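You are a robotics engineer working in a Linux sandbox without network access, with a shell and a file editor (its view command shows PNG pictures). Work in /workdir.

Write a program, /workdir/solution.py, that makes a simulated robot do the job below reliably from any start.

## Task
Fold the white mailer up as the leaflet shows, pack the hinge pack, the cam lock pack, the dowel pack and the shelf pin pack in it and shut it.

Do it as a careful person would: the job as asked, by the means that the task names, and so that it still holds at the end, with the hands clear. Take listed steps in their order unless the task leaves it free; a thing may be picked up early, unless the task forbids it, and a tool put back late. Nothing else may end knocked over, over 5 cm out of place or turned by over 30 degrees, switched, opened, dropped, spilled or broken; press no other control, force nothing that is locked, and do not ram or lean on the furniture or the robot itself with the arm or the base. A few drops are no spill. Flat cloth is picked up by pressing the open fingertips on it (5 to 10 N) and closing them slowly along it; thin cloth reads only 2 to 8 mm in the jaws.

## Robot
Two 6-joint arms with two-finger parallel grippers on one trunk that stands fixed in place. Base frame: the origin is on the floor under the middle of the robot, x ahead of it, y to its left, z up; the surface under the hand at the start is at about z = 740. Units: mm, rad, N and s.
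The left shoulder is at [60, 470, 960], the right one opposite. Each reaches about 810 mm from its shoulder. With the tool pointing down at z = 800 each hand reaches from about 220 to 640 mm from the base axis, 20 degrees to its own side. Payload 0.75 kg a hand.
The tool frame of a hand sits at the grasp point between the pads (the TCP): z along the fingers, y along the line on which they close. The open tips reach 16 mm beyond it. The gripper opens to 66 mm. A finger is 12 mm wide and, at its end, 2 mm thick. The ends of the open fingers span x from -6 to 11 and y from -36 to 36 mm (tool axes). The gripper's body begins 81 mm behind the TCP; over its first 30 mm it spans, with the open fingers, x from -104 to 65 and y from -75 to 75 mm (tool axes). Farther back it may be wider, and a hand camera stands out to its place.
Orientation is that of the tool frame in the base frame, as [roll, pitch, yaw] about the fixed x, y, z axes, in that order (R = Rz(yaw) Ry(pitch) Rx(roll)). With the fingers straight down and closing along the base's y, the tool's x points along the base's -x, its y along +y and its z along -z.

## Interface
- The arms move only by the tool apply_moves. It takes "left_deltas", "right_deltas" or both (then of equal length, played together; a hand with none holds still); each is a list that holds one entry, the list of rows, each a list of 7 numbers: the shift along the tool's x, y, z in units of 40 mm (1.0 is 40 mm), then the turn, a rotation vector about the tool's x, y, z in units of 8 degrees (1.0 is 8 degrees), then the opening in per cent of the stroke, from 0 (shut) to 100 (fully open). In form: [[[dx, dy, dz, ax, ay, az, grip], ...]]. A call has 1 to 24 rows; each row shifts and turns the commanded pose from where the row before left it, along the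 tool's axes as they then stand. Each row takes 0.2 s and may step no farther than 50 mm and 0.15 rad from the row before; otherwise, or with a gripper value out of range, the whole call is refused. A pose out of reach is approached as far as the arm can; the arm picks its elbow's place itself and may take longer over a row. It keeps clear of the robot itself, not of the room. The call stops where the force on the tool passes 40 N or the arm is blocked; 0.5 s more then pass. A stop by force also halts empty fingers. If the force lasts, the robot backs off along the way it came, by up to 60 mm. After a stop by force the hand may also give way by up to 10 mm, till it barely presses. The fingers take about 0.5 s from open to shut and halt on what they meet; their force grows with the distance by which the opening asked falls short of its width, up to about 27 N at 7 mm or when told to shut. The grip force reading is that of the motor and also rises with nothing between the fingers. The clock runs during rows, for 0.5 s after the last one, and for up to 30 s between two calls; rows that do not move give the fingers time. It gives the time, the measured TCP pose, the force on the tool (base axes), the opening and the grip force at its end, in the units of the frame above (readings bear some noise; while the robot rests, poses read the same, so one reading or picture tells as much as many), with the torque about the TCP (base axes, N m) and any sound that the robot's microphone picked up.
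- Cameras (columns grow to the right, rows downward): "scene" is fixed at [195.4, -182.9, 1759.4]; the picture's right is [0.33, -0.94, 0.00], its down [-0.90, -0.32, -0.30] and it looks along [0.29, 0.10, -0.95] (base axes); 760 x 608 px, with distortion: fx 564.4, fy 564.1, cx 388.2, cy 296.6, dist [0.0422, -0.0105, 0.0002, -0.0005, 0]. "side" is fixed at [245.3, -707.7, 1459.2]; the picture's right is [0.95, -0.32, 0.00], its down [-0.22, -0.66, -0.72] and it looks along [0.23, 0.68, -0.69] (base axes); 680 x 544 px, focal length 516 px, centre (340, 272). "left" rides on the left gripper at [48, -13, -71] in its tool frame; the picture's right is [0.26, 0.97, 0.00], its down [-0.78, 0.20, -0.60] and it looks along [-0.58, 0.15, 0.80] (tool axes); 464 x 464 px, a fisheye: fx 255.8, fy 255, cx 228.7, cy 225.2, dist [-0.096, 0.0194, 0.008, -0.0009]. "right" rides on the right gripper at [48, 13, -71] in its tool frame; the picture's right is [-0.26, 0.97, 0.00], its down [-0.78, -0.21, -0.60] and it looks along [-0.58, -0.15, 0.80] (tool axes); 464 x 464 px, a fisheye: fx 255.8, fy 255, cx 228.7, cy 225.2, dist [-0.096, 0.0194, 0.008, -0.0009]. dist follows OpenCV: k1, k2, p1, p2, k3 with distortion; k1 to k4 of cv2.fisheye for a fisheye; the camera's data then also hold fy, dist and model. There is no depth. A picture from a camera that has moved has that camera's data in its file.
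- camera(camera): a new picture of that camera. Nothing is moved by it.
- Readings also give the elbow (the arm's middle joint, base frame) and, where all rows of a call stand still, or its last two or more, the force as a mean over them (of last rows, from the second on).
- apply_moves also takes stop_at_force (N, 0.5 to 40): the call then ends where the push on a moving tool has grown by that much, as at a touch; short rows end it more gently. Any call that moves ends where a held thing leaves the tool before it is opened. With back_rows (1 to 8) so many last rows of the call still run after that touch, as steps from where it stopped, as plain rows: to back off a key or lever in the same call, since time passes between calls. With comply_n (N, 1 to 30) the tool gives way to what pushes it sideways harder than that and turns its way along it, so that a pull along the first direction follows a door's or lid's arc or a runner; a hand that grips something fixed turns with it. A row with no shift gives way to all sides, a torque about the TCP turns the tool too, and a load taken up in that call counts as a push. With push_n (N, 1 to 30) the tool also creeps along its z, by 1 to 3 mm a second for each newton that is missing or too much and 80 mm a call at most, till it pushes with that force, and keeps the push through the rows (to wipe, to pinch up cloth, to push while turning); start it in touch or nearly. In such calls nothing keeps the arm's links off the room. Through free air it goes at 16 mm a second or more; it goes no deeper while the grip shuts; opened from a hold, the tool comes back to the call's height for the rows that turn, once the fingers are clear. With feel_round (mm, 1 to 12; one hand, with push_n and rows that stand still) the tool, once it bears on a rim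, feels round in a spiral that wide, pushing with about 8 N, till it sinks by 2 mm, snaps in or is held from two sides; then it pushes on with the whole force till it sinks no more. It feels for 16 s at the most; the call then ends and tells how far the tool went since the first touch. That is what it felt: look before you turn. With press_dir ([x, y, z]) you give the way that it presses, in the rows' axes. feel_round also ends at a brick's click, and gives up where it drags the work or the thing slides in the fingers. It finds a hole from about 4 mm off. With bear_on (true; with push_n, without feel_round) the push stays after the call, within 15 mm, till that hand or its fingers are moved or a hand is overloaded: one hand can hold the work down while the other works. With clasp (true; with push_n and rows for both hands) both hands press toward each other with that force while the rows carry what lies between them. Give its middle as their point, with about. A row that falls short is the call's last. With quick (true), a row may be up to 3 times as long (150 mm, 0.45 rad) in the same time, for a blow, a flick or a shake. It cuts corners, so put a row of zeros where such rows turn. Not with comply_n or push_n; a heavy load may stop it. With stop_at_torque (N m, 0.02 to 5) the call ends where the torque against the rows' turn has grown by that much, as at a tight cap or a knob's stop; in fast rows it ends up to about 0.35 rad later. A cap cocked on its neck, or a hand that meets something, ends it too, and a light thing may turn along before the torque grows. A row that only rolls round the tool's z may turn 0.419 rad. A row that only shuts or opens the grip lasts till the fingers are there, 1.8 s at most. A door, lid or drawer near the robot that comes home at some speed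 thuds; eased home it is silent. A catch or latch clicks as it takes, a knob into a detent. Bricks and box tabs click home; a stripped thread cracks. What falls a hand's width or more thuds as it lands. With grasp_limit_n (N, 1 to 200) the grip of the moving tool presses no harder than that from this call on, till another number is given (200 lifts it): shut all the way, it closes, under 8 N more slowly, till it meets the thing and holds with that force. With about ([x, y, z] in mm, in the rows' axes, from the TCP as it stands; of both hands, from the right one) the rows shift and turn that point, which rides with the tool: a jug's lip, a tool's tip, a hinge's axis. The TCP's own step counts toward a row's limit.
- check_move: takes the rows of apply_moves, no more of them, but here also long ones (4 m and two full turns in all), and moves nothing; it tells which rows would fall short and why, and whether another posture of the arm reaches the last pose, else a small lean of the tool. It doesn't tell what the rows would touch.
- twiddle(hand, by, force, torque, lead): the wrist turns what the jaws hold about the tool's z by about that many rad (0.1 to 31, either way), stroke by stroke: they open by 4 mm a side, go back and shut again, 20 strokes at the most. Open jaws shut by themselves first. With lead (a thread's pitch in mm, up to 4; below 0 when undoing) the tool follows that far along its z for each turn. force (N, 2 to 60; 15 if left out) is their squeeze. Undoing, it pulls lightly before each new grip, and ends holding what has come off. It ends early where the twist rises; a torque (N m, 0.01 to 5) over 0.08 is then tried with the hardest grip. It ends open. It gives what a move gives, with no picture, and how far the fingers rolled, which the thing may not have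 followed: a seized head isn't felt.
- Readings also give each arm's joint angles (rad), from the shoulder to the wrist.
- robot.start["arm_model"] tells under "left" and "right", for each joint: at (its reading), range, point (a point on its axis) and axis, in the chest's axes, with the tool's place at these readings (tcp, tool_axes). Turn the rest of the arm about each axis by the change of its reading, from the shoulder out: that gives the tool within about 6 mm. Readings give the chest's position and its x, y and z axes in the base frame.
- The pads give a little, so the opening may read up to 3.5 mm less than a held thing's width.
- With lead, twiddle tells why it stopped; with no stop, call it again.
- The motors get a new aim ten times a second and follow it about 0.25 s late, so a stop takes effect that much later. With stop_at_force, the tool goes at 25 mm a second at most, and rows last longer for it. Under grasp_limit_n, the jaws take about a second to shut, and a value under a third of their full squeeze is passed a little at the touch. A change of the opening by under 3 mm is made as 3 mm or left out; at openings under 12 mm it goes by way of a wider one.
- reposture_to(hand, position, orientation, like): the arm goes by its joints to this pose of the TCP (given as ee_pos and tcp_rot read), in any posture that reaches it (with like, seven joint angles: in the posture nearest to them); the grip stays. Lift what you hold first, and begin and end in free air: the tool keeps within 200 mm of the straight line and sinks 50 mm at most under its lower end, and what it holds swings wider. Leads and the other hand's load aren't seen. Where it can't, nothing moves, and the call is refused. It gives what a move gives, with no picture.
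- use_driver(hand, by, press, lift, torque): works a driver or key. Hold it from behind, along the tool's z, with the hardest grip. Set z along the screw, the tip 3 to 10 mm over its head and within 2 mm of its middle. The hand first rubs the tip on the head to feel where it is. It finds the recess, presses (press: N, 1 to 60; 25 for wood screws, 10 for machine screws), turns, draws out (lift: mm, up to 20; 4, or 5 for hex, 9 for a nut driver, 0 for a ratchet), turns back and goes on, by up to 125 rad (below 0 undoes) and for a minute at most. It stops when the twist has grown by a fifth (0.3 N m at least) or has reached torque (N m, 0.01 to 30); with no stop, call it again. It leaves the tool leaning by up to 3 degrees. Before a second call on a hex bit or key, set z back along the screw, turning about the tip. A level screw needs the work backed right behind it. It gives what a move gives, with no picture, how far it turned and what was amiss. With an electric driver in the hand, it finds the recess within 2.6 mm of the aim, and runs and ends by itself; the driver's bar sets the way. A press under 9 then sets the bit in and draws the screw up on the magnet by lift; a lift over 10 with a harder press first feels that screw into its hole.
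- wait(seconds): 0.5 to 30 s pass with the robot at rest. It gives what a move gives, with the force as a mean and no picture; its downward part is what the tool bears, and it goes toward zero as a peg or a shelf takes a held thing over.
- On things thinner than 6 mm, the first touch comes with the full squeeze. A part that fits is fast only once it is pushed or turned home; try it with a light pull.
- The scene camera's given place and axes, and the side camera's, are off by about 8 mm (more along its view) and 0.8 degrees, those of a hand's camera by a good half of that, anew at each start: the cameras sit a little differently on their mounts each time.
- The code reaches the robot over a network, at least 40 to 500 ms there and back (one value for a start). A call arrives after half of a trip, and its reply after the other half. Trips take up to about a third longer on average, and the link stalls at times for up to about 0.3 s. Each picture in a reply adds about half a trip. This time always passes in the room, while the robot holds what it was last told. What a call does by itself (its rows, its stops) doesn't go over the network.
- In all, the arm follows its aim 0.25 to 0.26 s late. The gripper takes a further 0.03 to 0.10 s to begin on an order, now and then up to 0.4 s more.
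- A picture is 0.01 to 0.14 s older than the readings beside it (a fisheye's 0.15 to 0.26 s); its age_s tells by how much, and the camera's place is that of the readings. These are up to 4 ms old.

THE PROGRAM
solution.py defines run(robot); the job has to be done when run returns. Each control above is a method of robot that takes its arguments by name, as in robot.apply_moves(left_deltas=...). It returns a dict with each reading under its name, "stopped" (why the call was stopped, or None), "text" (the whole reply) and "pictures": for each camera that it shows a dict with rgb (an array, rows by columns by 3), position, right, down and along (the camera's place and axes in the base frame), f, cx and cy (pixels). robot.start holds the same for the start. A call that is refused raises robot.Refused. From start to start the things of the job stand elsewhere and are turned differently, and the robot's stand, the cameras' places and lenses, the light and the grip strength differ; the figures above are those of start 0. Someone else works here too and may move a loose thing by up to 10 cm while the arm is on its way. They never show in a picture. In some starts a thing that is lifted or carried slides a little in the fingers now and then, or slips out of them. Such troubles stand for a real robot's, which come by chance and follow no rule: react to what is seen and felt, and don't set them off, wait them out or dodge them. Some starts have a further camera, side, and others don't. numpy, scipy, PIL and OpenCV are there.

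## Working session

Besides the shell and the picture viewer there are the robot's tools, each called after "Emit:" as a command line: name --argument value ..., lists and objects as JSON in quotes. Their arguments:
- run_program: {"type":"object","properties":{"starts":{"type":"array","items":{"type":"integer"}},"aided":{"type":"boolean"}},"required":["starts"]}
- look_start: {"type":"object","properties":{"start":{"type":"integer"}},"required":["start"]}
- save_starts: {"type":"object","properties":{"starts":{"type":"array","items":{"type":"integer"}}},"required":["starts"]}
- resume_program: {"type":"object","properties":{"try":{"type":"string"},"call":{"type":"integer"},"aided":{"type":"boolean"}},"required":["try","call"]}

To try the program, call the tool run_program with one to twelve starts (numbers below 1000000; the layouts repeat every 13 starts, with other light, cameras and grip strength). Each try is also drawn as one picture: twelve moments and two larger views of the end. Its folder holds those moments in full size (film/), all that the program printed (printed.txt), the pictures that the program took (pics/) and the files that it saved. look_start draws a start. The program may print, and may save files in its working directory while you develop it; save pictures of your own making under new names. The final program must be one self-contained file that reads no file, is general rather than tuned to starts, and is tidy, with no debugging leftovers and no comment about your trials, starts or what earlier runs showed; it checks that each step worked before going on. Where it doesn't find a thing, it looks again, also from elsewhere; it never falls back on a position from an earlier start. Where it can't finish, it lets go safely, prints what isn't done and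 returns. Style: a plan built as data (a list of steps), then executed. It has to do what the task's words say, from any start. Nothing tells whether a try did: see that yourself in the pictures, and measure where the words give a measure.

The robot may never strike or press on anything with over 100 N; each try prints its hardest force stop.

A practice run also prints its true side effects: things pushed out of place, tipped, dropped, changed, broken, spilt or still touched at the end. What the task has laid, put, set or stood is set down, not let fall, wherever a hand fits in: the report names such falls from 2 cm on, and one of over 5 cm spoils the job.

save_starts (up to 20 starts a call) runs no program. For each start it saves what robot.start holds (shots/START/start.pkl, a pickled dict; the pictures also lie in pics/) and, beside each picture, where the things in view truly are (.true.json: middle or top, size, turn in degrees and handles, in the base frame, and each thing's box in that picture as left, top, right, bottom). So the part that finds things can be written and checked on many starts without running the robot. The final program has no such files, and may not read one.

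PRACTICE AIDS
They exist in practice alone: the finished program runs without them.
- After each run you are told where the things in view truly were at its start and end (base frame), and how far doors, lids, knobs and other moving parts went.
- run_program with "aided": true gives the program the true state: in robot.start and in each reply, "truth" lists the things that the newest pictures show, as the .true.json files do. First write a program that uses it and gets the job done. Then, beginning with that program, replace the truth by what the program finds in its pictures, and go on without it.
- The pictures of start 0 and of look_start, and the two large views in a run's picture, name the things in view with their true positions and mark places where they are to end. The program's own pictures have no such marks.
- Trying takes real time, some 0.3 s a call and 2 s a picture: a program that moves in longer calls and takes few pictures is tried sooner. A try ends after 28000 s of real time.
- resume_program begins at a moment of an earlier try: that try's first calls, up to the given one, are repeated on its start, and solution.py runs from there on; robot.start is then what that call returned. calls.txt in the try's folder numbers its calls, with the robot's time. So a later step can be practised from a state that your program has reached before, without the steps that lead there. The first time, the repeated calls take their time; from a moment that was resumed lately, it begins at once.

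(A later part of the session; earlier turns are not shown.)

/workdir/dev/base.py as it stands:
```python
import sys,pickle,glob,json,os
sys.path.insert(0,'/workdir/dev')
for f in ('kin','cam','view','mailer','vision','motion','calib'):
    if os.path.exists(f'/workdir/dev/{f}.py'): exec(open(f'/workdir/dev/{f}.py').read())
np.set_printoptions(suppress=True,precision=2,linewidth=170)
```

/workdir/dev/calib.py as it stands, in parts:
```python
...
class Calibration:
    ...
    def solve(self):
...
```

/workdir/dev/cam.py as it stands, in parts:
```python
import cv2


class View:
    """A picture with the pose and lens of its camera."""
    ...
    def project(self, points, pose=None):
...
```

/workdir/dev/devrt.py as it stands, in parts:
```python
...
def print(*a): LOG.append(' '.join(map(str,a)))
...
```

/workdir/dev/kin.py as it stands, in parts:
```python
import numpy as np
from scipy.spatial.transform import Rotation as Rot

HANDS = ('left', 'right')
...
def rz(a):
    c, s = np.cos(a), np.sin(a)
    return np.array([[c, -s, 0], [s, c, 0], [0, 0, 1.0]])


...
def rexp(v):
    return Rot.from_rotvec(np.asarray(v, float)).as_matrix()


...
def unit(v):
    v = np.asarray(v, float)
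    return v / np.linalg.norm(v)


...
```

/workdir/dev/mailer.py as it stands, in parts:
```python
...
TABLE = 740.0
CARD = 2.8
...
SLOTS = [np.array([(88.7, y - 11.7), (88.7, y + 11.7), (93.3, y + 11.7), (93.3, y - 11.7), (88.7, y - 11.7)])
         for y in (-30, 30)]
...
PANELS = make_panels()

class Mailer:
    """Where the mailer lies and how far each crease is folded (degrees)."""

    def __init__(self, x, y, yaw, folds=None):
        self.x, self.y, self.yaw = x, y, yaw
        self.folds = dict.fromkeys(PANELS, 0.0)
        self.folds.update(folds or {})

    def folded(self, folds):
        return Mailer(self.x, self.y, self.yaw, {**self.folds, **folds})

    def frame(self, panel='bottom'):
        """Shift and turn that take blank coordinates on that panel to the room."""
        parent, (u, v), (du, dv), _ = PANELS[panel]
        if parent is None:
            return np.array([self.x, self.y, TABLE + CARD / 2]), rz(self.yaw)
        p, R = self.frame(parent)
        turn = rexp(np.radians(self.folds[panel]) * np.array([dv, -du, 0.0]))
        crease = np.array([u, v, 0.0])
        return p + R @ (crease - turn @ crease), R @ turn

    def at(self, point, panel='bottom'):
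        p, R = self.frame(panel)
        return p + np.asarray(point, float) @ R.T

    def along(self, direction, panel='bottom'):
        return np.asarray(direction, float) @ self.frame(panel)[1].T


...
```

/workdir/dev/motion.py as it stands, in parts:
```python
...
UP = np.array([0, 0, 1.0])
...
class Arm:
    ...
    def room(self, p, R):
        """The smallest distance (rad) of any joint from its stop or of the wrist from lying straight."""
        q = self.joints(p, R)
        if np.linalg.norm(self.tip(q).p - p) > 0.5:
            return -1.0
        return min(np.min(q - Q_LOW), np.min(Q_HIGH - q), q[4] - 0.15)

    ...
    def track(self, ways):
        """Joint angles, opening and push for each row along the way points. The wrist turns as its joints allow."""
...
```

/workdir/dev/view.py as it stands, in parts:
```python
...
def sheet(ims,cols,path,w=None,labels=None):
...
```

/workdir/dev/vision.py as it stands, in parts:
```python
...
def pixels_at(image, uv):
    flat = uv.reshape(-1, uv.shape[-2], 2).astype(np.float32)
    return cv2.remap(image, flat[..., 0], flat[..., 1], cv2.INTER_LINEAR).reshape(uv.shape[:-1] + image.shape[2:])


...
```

View /workdir/tmp/s.png

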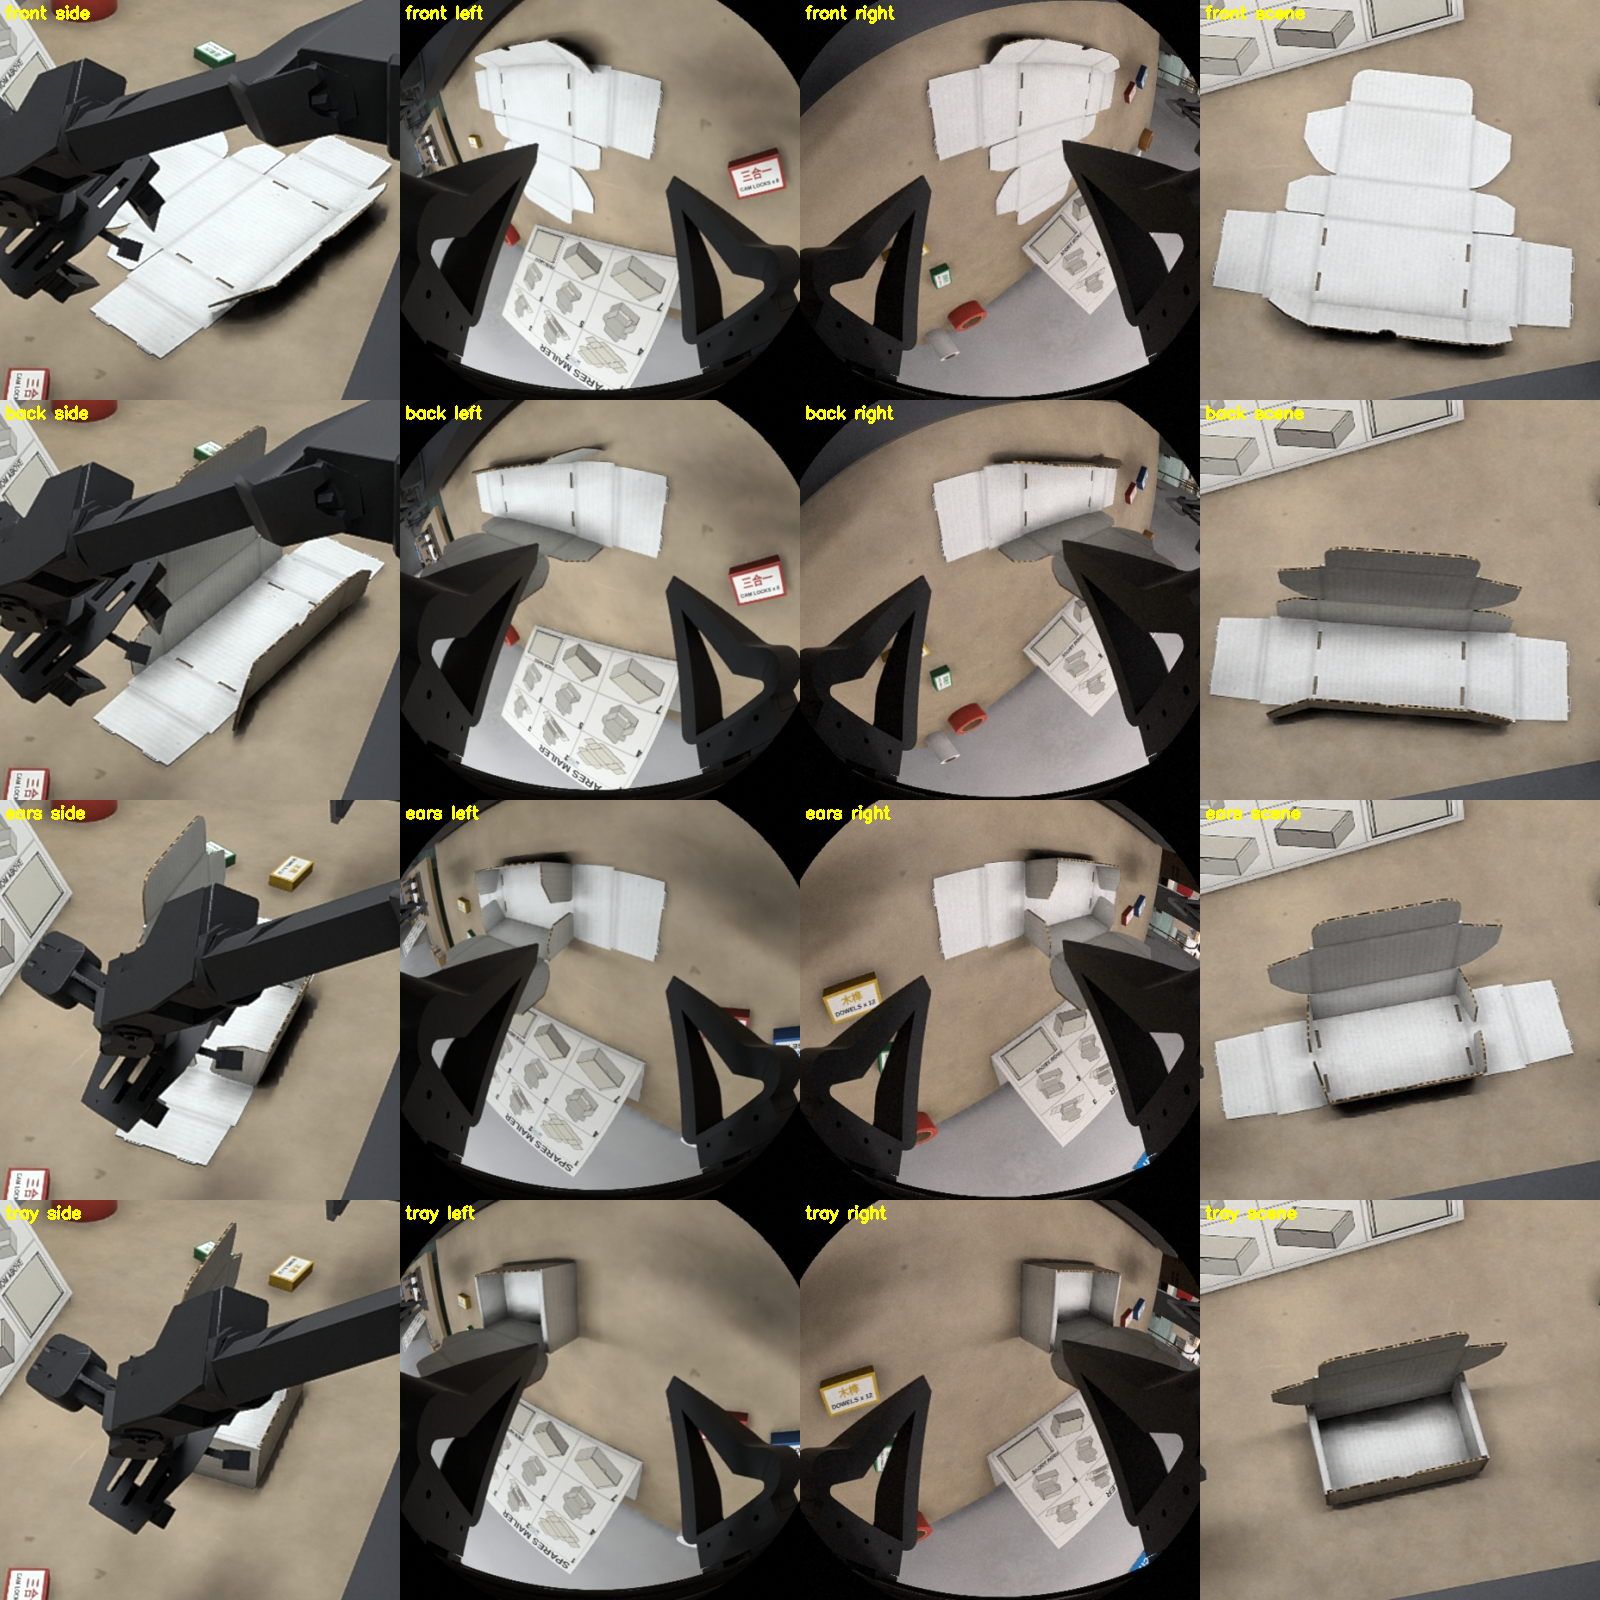

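```bash
cd /workdir/dev; cat > ../tmp/t2.py <<'E'
exec(open('/workdir/dev/base.py').read())
out=[];lab=[]
for run,tags in (('064_start1','setfront,p4,wings,tuck'),('064_start4','lroll,lwing,wings,tuck'),('064_start8','p2,wings,tuck,shut')):
  P=pickle.load(open(f'/workdir/runs/{run}/pics.pkl','rb'))
  for t in tags.split(','):
    G=[p for p in P if p['tag']=='@'+t and p['cam']=='scene']
    if not G: out.append(np.zeros((400,400,3),np.uint8)); lab.append(''); continue
    p=G[0]; im=p['pic']['rgb']
    u,v=View(p['pic']).project(np.array([385,0,790.])); h=120
    im=cv2.getRectSubPix(im,(2*h,2*h),(float(u),float(v)))
    out.append(im); lab.append(run[4:]+' '+t)
sheet(out,4,'/workdir/tmp/s.png',400,lab)
E
python3 ../tmp/t2.py
```

```text
(no output)
```

View /workdir/tmp/s.png

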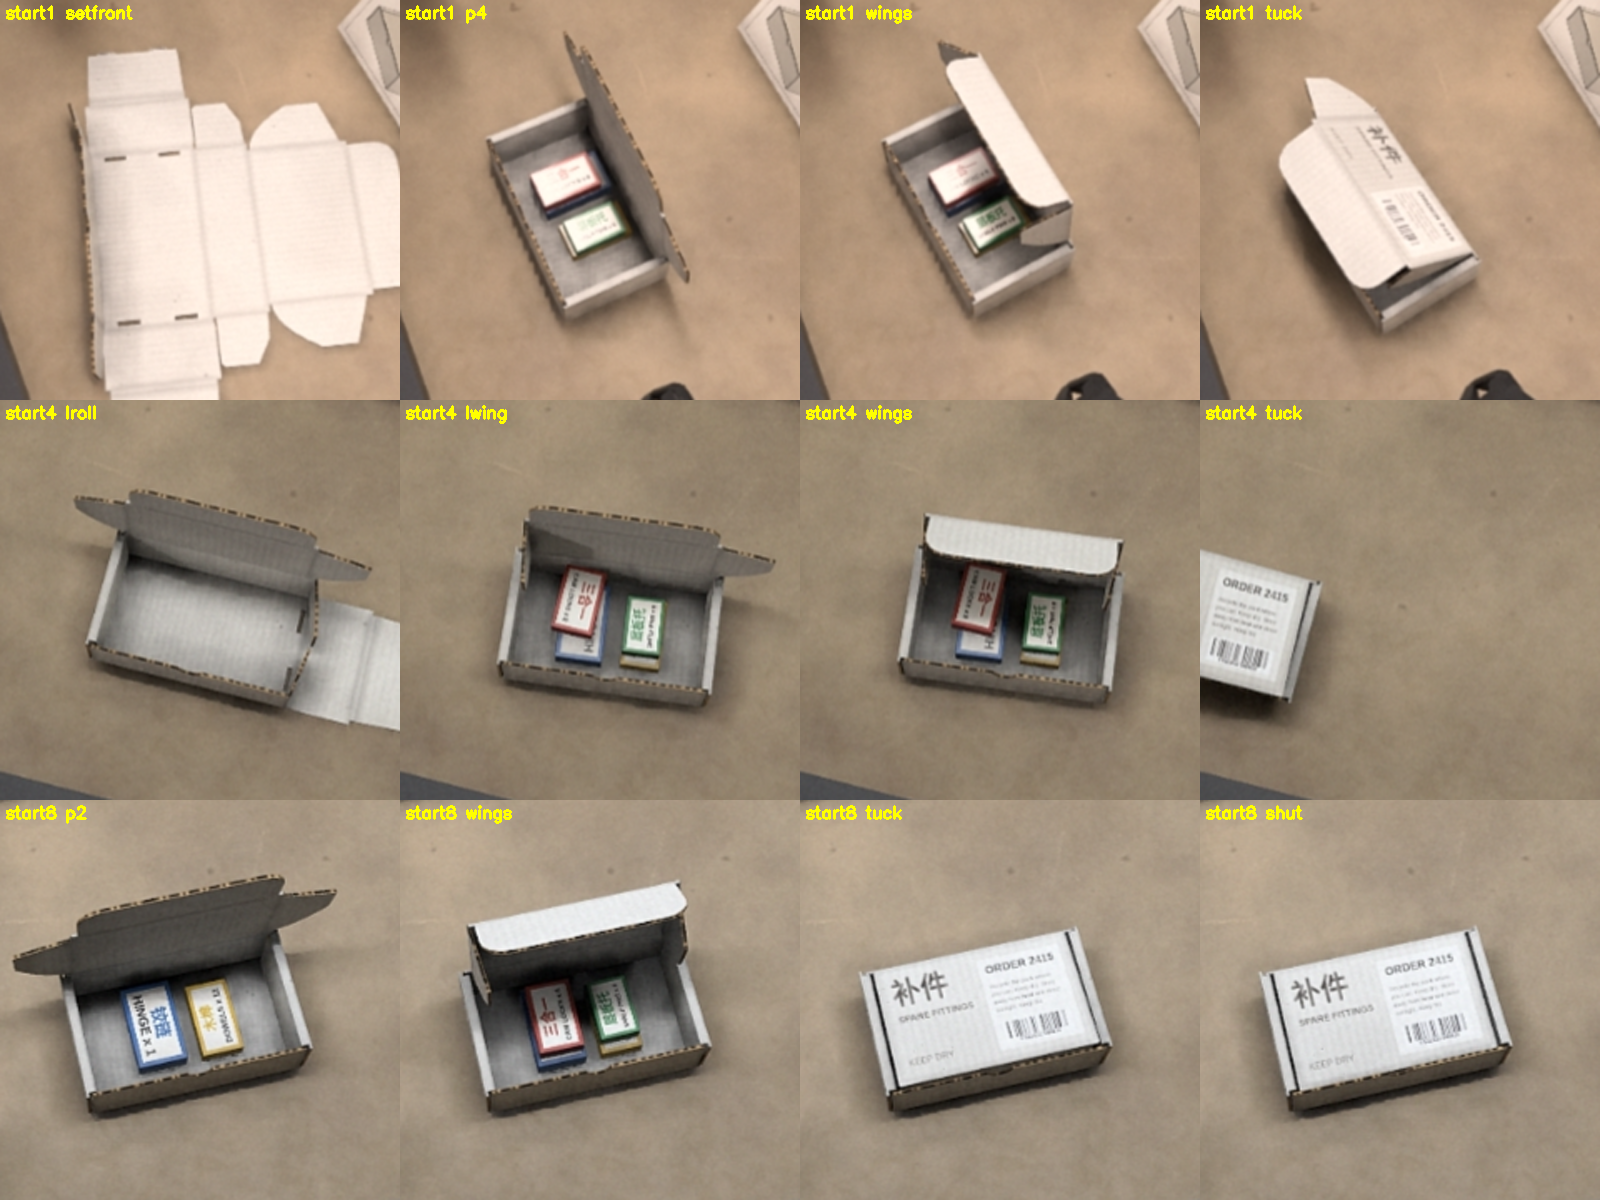

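```bash
cd /workdir/dev; python3 - <<'E'
s=open('kin.py').read()
s=s.replace("import numpy as np\n","import cv2\nimport numpy as np\n").replace("return Rot.from_rotvec(np.asarray(v, float)).as_matrix()","return cv2.Rodrigues(np.array(v, float))[0]")
open('kin.py','w').write(s)
s=open('mailer.py').read()
old=s[s.index("class Mailer:"):s.index("    def at(self")]
new='''class Mailer:
    """Where the mailer lies and how far each crease is folded (degrees)."""

    def __init__(self, x, y, yaw, folds=None):
        self.x, self.y, self.yaw = x, y, yaw
        self.folds = {**dict.fromkeys(PANELS, 0.0), **(folds or {})}

    def folded(self, folds):
        return Mailer(self.x, self.y, self.yaw, {**self.folds, **folds})

    def frames(self):
        """For each panel, the shift and turn that take blank coordinates on it to the room."""
        frames = {'bottom': (np.array([self.x, self.y, TABLE + CARD / 2]), rz(self.yaw))}
        for panel, (parent, (u, v), (du, dv), _) in list(PANELS.items())[1:]:
            p, R = frames[parent]
            turn, crease = rexp(np.radians(self.folds[panel]) * np.array([dv, -du, 0.0])), np.array([u, v, 0.0])
            frames[panel] = p + R @ (crease - turn @ crease), R @ turn
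        return frames

    def frame(self, panel='bottom'):
        return self.frames()[panel]

'''
open('mailer.py','w').write(s.replace(old,new))
E
cat > track.py <<'E'
# ---------------------------------------------------------------- following the mailer as it is folded
PANEL_NAMES = list(PANELS)
RIM_STEP = 6.0


def panel_map():
    """The blank drawn at two pixels a millimetre: the number of the panel at each, or -1."""
    image = np.full((1200, 1200), -1, np.int16)
    for number, (*_, corners) in enumerate(PANELS.values()):
        cv2.fillPoly(image, [np.rint(np.array(corners) * 2 + 600).astype(np.int32)], number)
    return image


def panel_at(points, image=panel_map()):
    return image[tuple(np.clip(points[..., k] * 2 + 600.5, 0, 1199).astype(int) for k in (1, 0))]


def panel_rims():
    """Points round both faces of each panel: place, outward direction, the panel, and the one that hinges there or -1."""
    rims = []
    lines = [corners + corners[:1] for *_, corners in PANELS.values()] + [slot[::-s] * (s, 1) for slot in SLOTS for s in (1, -1)]
    for number, line in enumerate(lines):
        number *= number < len(PANELS)
        for a, b in zip(np.array(line[:-1], float), np.array(line[1:], float)):
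            count = int(np.linalg.norm(b - a) / RIM_STEP + 0.2)
            for u in (np.arange(count) + 0.5) / count:
                point, outward = np.append(a + u * (b - a), 0), np.cross(np.append(unit(b - a), 0), UP)
                other = panel_at(point + outward)
                joined = other >= 0 and PANEL_NAMES[min(number, other)] == PANELS[PANEL_NAMES[max(number, other)]][0]
                rims += [(point + face * CARD / 2 * UP, outward, number, max(number, other) if joined else -1) for face in (1, -1)]
    return [np.array(column) for column in zip(*rims)]


RIM, RIM_OUT, RIM_PANEL, RIM_HINGE = panel_rims()


def rims_of(mailer):
    """The rim points in the room with their tangents, and the panels' frames."""
    p, R = (np.array(part) for part in zip(*mailer.frames().values()))
    turn = R[RIM_PANEL]
    return p[RIM_PANEL] + np.einsum('nij,nj->ni', turn, RIM), np.einsum('nij,nj->ni', turn, np.cross(UP, RIM_OUT)), p, R


class Edges:
    """The edges in a picture: their direction (as a doubled angle) and how clearly each stands out, from 0 to 1."""

    def __init__(self, view):
        self.view = view
        smooth = cv2.GaussianBlur(view.rgb.astype(np.float32), (0, 0), 0.8)
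        gx, gy = (cv2.Sobel(np.log(smooth + 30), cv2.CV_32F, *order) / 8 for order in ((1, 0), (0, 1)))
        strongest = cv2.dilate((gx ** 2 + gy ** 2).mean(2), np.ones((5, 5)))
        self.fine = np.dstack([(gx ** 2 - gy ** 2).mean(2), 2 * (gx * gy).mean(2)]) / (strongest + 0.018 ** 2)[..., None]
        self.blurred = {blur: cv2.GaussianBlur(self.fine, (0, 0), blur) * max(blur, 1) for blur in (0.5, 1.5, 3.0)}
        light = smooth.max(2)
        robot = cv2.morphologyEx((light < 0.42 * np.percentile(light, 70)).astype(np.uint8), cv2.MORPH_OPEN, np.ones((13, 13), np.uint8))
        self.clear = 1 - cv2.dilate(robot, np.ones((9, 9), np.uint8)).astype(np.float32)

    def strength(self, uv, normals, blur=0.5):
        doubled = np.stack([normals[..., 0] ** 2 - normals[..., 1] ** 2, 2 * normals[..., 0] * normals[..., 1]], -1)
        return np.sum(pixels_at(self.blurred[blur], uv) * doubled, -1)

    def in_sight(self, mailer, rims):
        """Which rim points the camera sees, their pixels, the normals there, and how much each counts."""
        points, tangents, p, R = rims
        eye = np.einsum('kij,ki->kj', R, self.view.p - p)
        facing = eye[RIM_PANEL, 2] * RIM[:, 2] > 0
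        bent = np.abs(list(mailer.folds.values()))[RIM_HINGE] > 25
        seen = np.flatnonzero(np.where(RIM_HINGE < 0, facing | (np.sum((eye[RIM_PANEL] - RIM) * RIM_OUT, 1) > 0), facing & bent))
        inner = points[seen] - 2 * np.einsum('nij,nj->ni', R[RIM_PANEL[seen]], RIM_OUT[seen])
        local, numbers = (inner - p[:, None]) @ R, np.arange(len(p))[:, None]
        share = local[..., 2] / (local[..., 2] - eye[:, 2:])
        crossing = panel_at(local + share[..., None] * (eye[:, None] - local))
        seen = seen[~np.any((share > 0) & (share < 1) & (crossing == numbers) & (RIM_PANEL[seen] != numbers), 0)]
        uv = self.view.project(points[seen])
        along = self.view.project(points[seen] + tangents[seen]) - uv
        length = np.linalg.norm(along, axis=1) + 1e-9
        weights = np.minimum(length / 0.55, 1) * pixels_at(self.clear, uv) * np.where(RIM_HINGE[seen] < 0, 1.0, 0.6)
        return seen, uv, along[:, ::-1] * (1, -1) / length[:, None], weights


def match(pictures, mailer, blur=0.5, par=0.25):
    """By how much the edges at the mailer's rims are stronger than par, and how many of them are in sight."""
    rims, total, count = rims_of(mailer), 0.0, 1e-9
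    for edges in pictures:
        _, uv, normals, weights = edges.in_sight(mailer, rims)
        total, count = total + weights @ (edges.strength(uv, normals, blur) - par), count + weights.sum()
    return total, count


def search_pose(edges, mailer, reach, degrees):
    """Tries the mailer at all places and turns within reach."""
    rims = rims_of(mailer)
    seen, _, _, weights = (part[::3] for part in edges.in_sight(mailer, rims))
    shifts = np.stack(np.meshgrid(*[np.arange(-reach, reach + 1, 4.0)] * 2, [0.0]), -1).reshape(-1, 1, 3)
    middle, best = mailer.at((0, 0, 0)), (-np.inf, mailer)
    for turn in np.radians(np.arange(-degrees, degrees + 1, 2.0)):
        points = middle + (rims[0][seen] - middle) @ rz(turn).T
        along = edges.view.project(points + rims[1][seen] @ rz(turn).T) - edges.view.project(points)
        normals = along[:, ::-1] * (1, -1) / (np.linalg.norm(along, axis=1, keepdims=True) + 1e-9)
        scores = edges.strength(edges.view.project(points + shifts), normals, 1.5) @ weights
        if scores.max() > best[0]:
            x, y, _ = middle + shifts[np.argmax(scores), 0]
            best = scores.max(), Mailer(x, y, mailer.yaw + turn, mailer.folds)
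    return best[1]


def refine(pictures, mailer, expected, spreads, widths):
    """Draws the rims onto the nearby edges by moving the mailer and those folds that have a spread (degrees)."""
    names, offsets = list(spreads), np.arange(-9, 9.1, 0.5)
    leash = np.r_[1e-4, 1e-4, 1e-4, [spreads[name] ** -2.0 for name in names], [4.0] * 3 * len(pictures)]
    size = 3 + len(names)

    def moved(x):
        return Mailer(mailer.x + x[0], mailer.y + x[1], mailer.yaw + np.radians(x[2]), mailer.folds).folded(
            {name: mailer.folds[name] + change for name, change in zip(names, x[3:])})

    for width in widths:
        rims, slopes, profiles = rims_of(mailer), [], []
        changes = np.array([rims_of(moved(0.1 * x))[0] for x in np.eye(size)])
        for k, edges in enumerate(pictures):
            seen, uv, normals, weights = edges.in_sight(mailer, rims)
            view, slope = edges.view, np.zeros((len(leash), len(seen)))
            slope[:size] = np.sum((view.project(changes[:, seen]) - uv) * normals, -1) / 0.1
            for axis in range(3 * view.fisheye):
                turned = view.p, rexp(np.radians(0.1) * np.eye(3)[axis]) @ view.R
                slope[size + 3 * k + axis] = np.sum((view.project(rims[0][seen], turned) - uv) * normals, -1) / 0.1
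            slopes.append(slope.T)
            profiles.append(weights[:, None] * np.maximum(edges.strength(
                uv[:, None] + offsets[:, None] * normals[:, None], normals[:, None]), 0) ** 2)
        slopes, profiles, x = np.vstack(slopes), np.vstack(profiles), np.zeros(len(leash))
        home = np.r_[0, 0, 0, [expected.folds[name] - mailer.folds[name] for name in names], [0] * 3 * len(pictures)]
        for _ in range(12):
            pulls = 0.1 * profiles * np.exp(-0.5 * ((offsets - (slopes @ x)[:, None]) / width) ** 2) / width ** 2
            x = np.linalg.solve(slopes.T * pulls.sum(1) @ slopes + np.diag(leash), slopes.T @ (pulls @ offsets) + leash * home)
        mailer = moved(x)
    return mailer


def follow_mailer(views, expected, ranges, reach=20.0, degrees=8.0):
    """The mailer as the pictures show it. ranges: for the folds that are in doubt, the angles to try.
    Also gives how strong the edges at its rims are on average."""
    pictures = [Edges(view) for view in views]
    spreads = {name: 30.0 if name in ranges else 3.0 for name, fold in expected.folds.items() if fold or name in ranges}
    mailer = refine(pictures, search_pose(pictures[0], expected, reach, degrees), expected, {}, (2.0,))
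    for blur, widths in ((1.5, (2.0, 1.2)), (0.5, (1.2, 0.8))):
        for name, (low, high) in ranges.items():
            tries = [mailer] + [mailer.folded({name: fold}) for fold in np.arange(low, high + 1, 1.5 if name in ('back', 'lid') else 3.0)]
            mailer = max(tries, key=lambda shape: match(pictures, shape, blur)[0])
        mailer = refine(pictures, mailer, expected, spreads, widths)
    total, count = match(pictures, mailer, par=0.0)
    return mailer, total / count
E
python3 - <<'E'
s=open('/workdir/dev/motion.py').read()
E
cat > ../tmp/t3.py <<'E'
exec(open('/workdir/dev/base.py').read()); exec(open('/workdir/dev/track.py').read())
import time
NAMES={'front wall':'front','back wall':'back','lid':'lid','tuck flap':'flap',**{h+a:h+b for h in HANDS for a,b in ((' front ear',' front ear'),(' back ear',' back ear'),(' outer wall',' outer'),(' wall top',' top'),(' inner wall',' inner'),(' lid wing',' wing'))}}
def roll(h): return {h+' outer':90,h+' top':90,h+' inner':89,h+' front ear':90,h+' back ear':90}
EAR=(-40,100)
STAGES=[('slid',{},{}),('front',{'front':55,'left front ear':18},{'front':(0,100),'left front ear':(-30,60)}),
 ('setfront',{'front':83,'left front ear':-18,'right front ear':-6},{'front':(30,110),'left front ear':(-40,60)}),
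 ('back',{'back':83,'lid':2},{'back':(0,100)}),('sq',{},{}),
 ('lears',{'left front ear':80,'left back ear':78},{'left front ear':EAR,'left back ear':EAR}),('ears',{'right front ear':80,'right back ear':78},{'right front ear':EAR,'right back ear':EAR}),
 ('lroll',{**roll('left'),'front':88,'back':89,'lid':5},{'lid':(-15,25)}),('tray',{**roll('right'),'front':89,'back':91},{'lid':(-15,25)}),
 *[(t,{},{'lid':(-15,25)}) for t in('p1','p2','p3','p4')],('lwing',{'left wing':95},{'lid':(-15,25),'left wing':(-10,120)}),
 ('wings',{'right wing':95,'flap':55},{'lid':(-15,25),'flap':(0,100),'left wing':(-10,120),'right wing':(-10,120)}),
 ('tuck',{'lid':84,'flap':95},{'lid':(0,95),'flap':(20,125),'left wing':(-10,120)}),('shut',{'lid':91,'flap':89},{'lid':(0,95),'flap':(20,125)})]
def draw(view,M,z=3,h=130):
    e=Edges(view); seen,uv,n,w=e.in_sight(M,rims_of(M)); c=view.project(M.at((0,20,40)))
    im=cv2.getRectSubPix(view.rgb,(2*h,2*h),(float(c[0]),float(c[1]))); im=cv2.resize(im,None,fx=z,fy=z,interpolation=cv2.INTER_CUBIC); s=e.strength(uv,n)
    for (u,v),ww,ss in zip((uv-c+h)*z-0.5,w,s):
        if ww>0.1: cv2.circle(im,(int(u*16),int(v*16)),20,(0,255,0) if ss>0.3 else (255,0,0),-1,cv2.LINE_AA,4)
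    return im
def sets(run):
    P=pickle.load(open(f'/workdir/runs/{run}/pics.pkl','rb'))
    for t,exp,rng in STAGES:
        G=[p for p in P if p['tag']=='@'+t]
        if not G: continue
        G={p['cam']:p for p in G if p['n']<G[0]['n']+4}; T={}
        for p in G.values(): T.update(p['truth'])
        yield t,exp,rng,{c:View(p['pic'],p['pose']) for c,p in G.items()},T
if __name__=='__main__':
  cams=sys.argv[1].split(','); rs=np.random.RandomState(0); ims=[]
  for run in sys.argv[2].split(','):
    M=Mailer(350,0,np.radians(-104)); t0=time.time()
    for t,exp,rng,V,T in sets('064_start'+run):
        m=T['white mailer']; E=Mailer(m['centre'][0]+rs.uniform(-12,12),m['centre'][1]+rs.uniform(-12,12),np.radians(m['yaw']+rs.uniform(-5,5)),{**M.folds,**exp})
        M,q=follow_mailer([V[c] for c in cams],E,rng); tf={NAMES[k]:v['now'] for k,v in T.items() if k in NAMES}
        print('%s %-8s q%.2f d(%.1f %.1f %.1f) '%(run,t,q,M.x-m['centre'][0],M.y-m['centre'][1],np.degrees(M.yaw)-m['yaw'])+' '.join('%s=%.0f/%s'%(''.join(w[0] for w in k.split()) if ' ' in k else k,f,'%.0f'%tf[k] if k in tf else '?') for k,f in M.folds.items() if k in rng or (k in tf and abs(f-tf[k])>3.5)))
        if len(sys.argv)>3 and t in sys.argv[3].split(','): ims+=[draw(V[c],M,2) for c in('scene','left','right')]
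    print('%.1f s'%(time.time()-t0))
  if ims: sheet(ims,3,'/workdir/tmp/s.png')
E
python3 ../tmp/t3.py scene,left,right 8,1 setfront,tray,wings
```

```text
8 slid     q0.50 d(-0.2 0.1 0.4) 
8 front    q0.46 d(0.6 0.8 -0.3) front=36/? lfe=20/19
8 setfront q0.51 d(0.1 -0.1 -0.3) front=84/? lfe=-21/-21
8 back     q0.46 d(0.4 0.6 0.2) back=83/?
8 sq       q0.44 d(0.4 0.9 -0.3) 
8 lears    q0.40 d(-0.2 0.2 -0.3) lfe=82/81 lbe=79/?
8 ears     q0.37 d(-0.2 0.7 -0.3) rfe=-0/82 rbe=79/?
8 lroll    q0.34 d(-0.2 0.6 -0.3) lid=7/? rfe=-1/81
8 tray     q0.38 d(0.2 -0.3 -0.5) lid=7/7
8 p1       q0.38 d(0.4 0.0 -0.5) lid=7/7
8 p2       q0.36 d(0.6 0.3 0.3) lid=7/7
8 p3       q0.36 d(0.4 0.3 0.4) lid=7/7
8 p4       q0.37 d(0.3 0.1 0.4) lid=7/7
8 lwing    q0.36 d(0.7 -0.1 0.0) lid=3/4 lw=96/96
8 wings    q0.35 d(-0.1 -0.1 0.5) lid=3/3 flap=49/50 lw=97/96 rw=98/95
8 tuck     q0.41 d(-0.1 0.1 -0.4) lid=84/84 flap=89/95 lw=93/96
8 shut     q0.43 d(0.0 0.0 -0.4) lid=91/91 flap=86/89
9.5 s
1 slid     q0.53 d(-3.6 -2.7 -0.2) 
1 front    q0.46 d(-3.8 -2.4 -0.5) front=50/? lfe=17/18
1 setfront q0.45 d(-3.4 -2.1 -0.7) front=75/? lfe=-4/-14
1 back     q0.39 d(-3.6 -2.7 0.2) back=83/? lfe=-4/-14
1 sq       q0.38 d(-4.5 -3.3 -0.5) lfe=-5/-14
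1 lears    q0.38 d(-3.5 -2.5 -0.5) lfe=79/78 lbe=76/?
1 ears     q0.38 d(-3.9 -2.8 -0.6) rfe=81/80 rbe=84/83
1 lroll    q0.37 d(-3.5 -3.2 -0.3) lid=7/?
1 tray     q0.27 d(-12.9 -2.9 0.0) lid=8/?
1 p1       q0.32 d(-11.0 -1.6 -0.7) lid=7/?
1 p2       q0.31 d(-10.9 -2.4 -0.2) lid=11/?
1 p3       q0.31 d(-10.9 -2.8 -0.1) lid=13/?
1 p4       q0.30 d(-10.9 -2.8 -0.1) lid=13/?
1 lwing    q0.30 d(-11.7 -3.1 -0.2) lid=13/5 lw=30/27
1 wings    q0.33 d(-11.9 -3.6 -1.0) lid=11/4 flap=55/54 lw=27/27 rw=98/99
1 tuck     q0.19 d(-22.6 -31.3 4.1) lid=80/43 flap=89/67 lt=91/94 lw=-0/-3
1 shut     q0.13 d(-32.6 11.1 -12.0) front=83/91 back=83/91 lid=88/54 flap=78/53 lt=91/94
9.5 s
```

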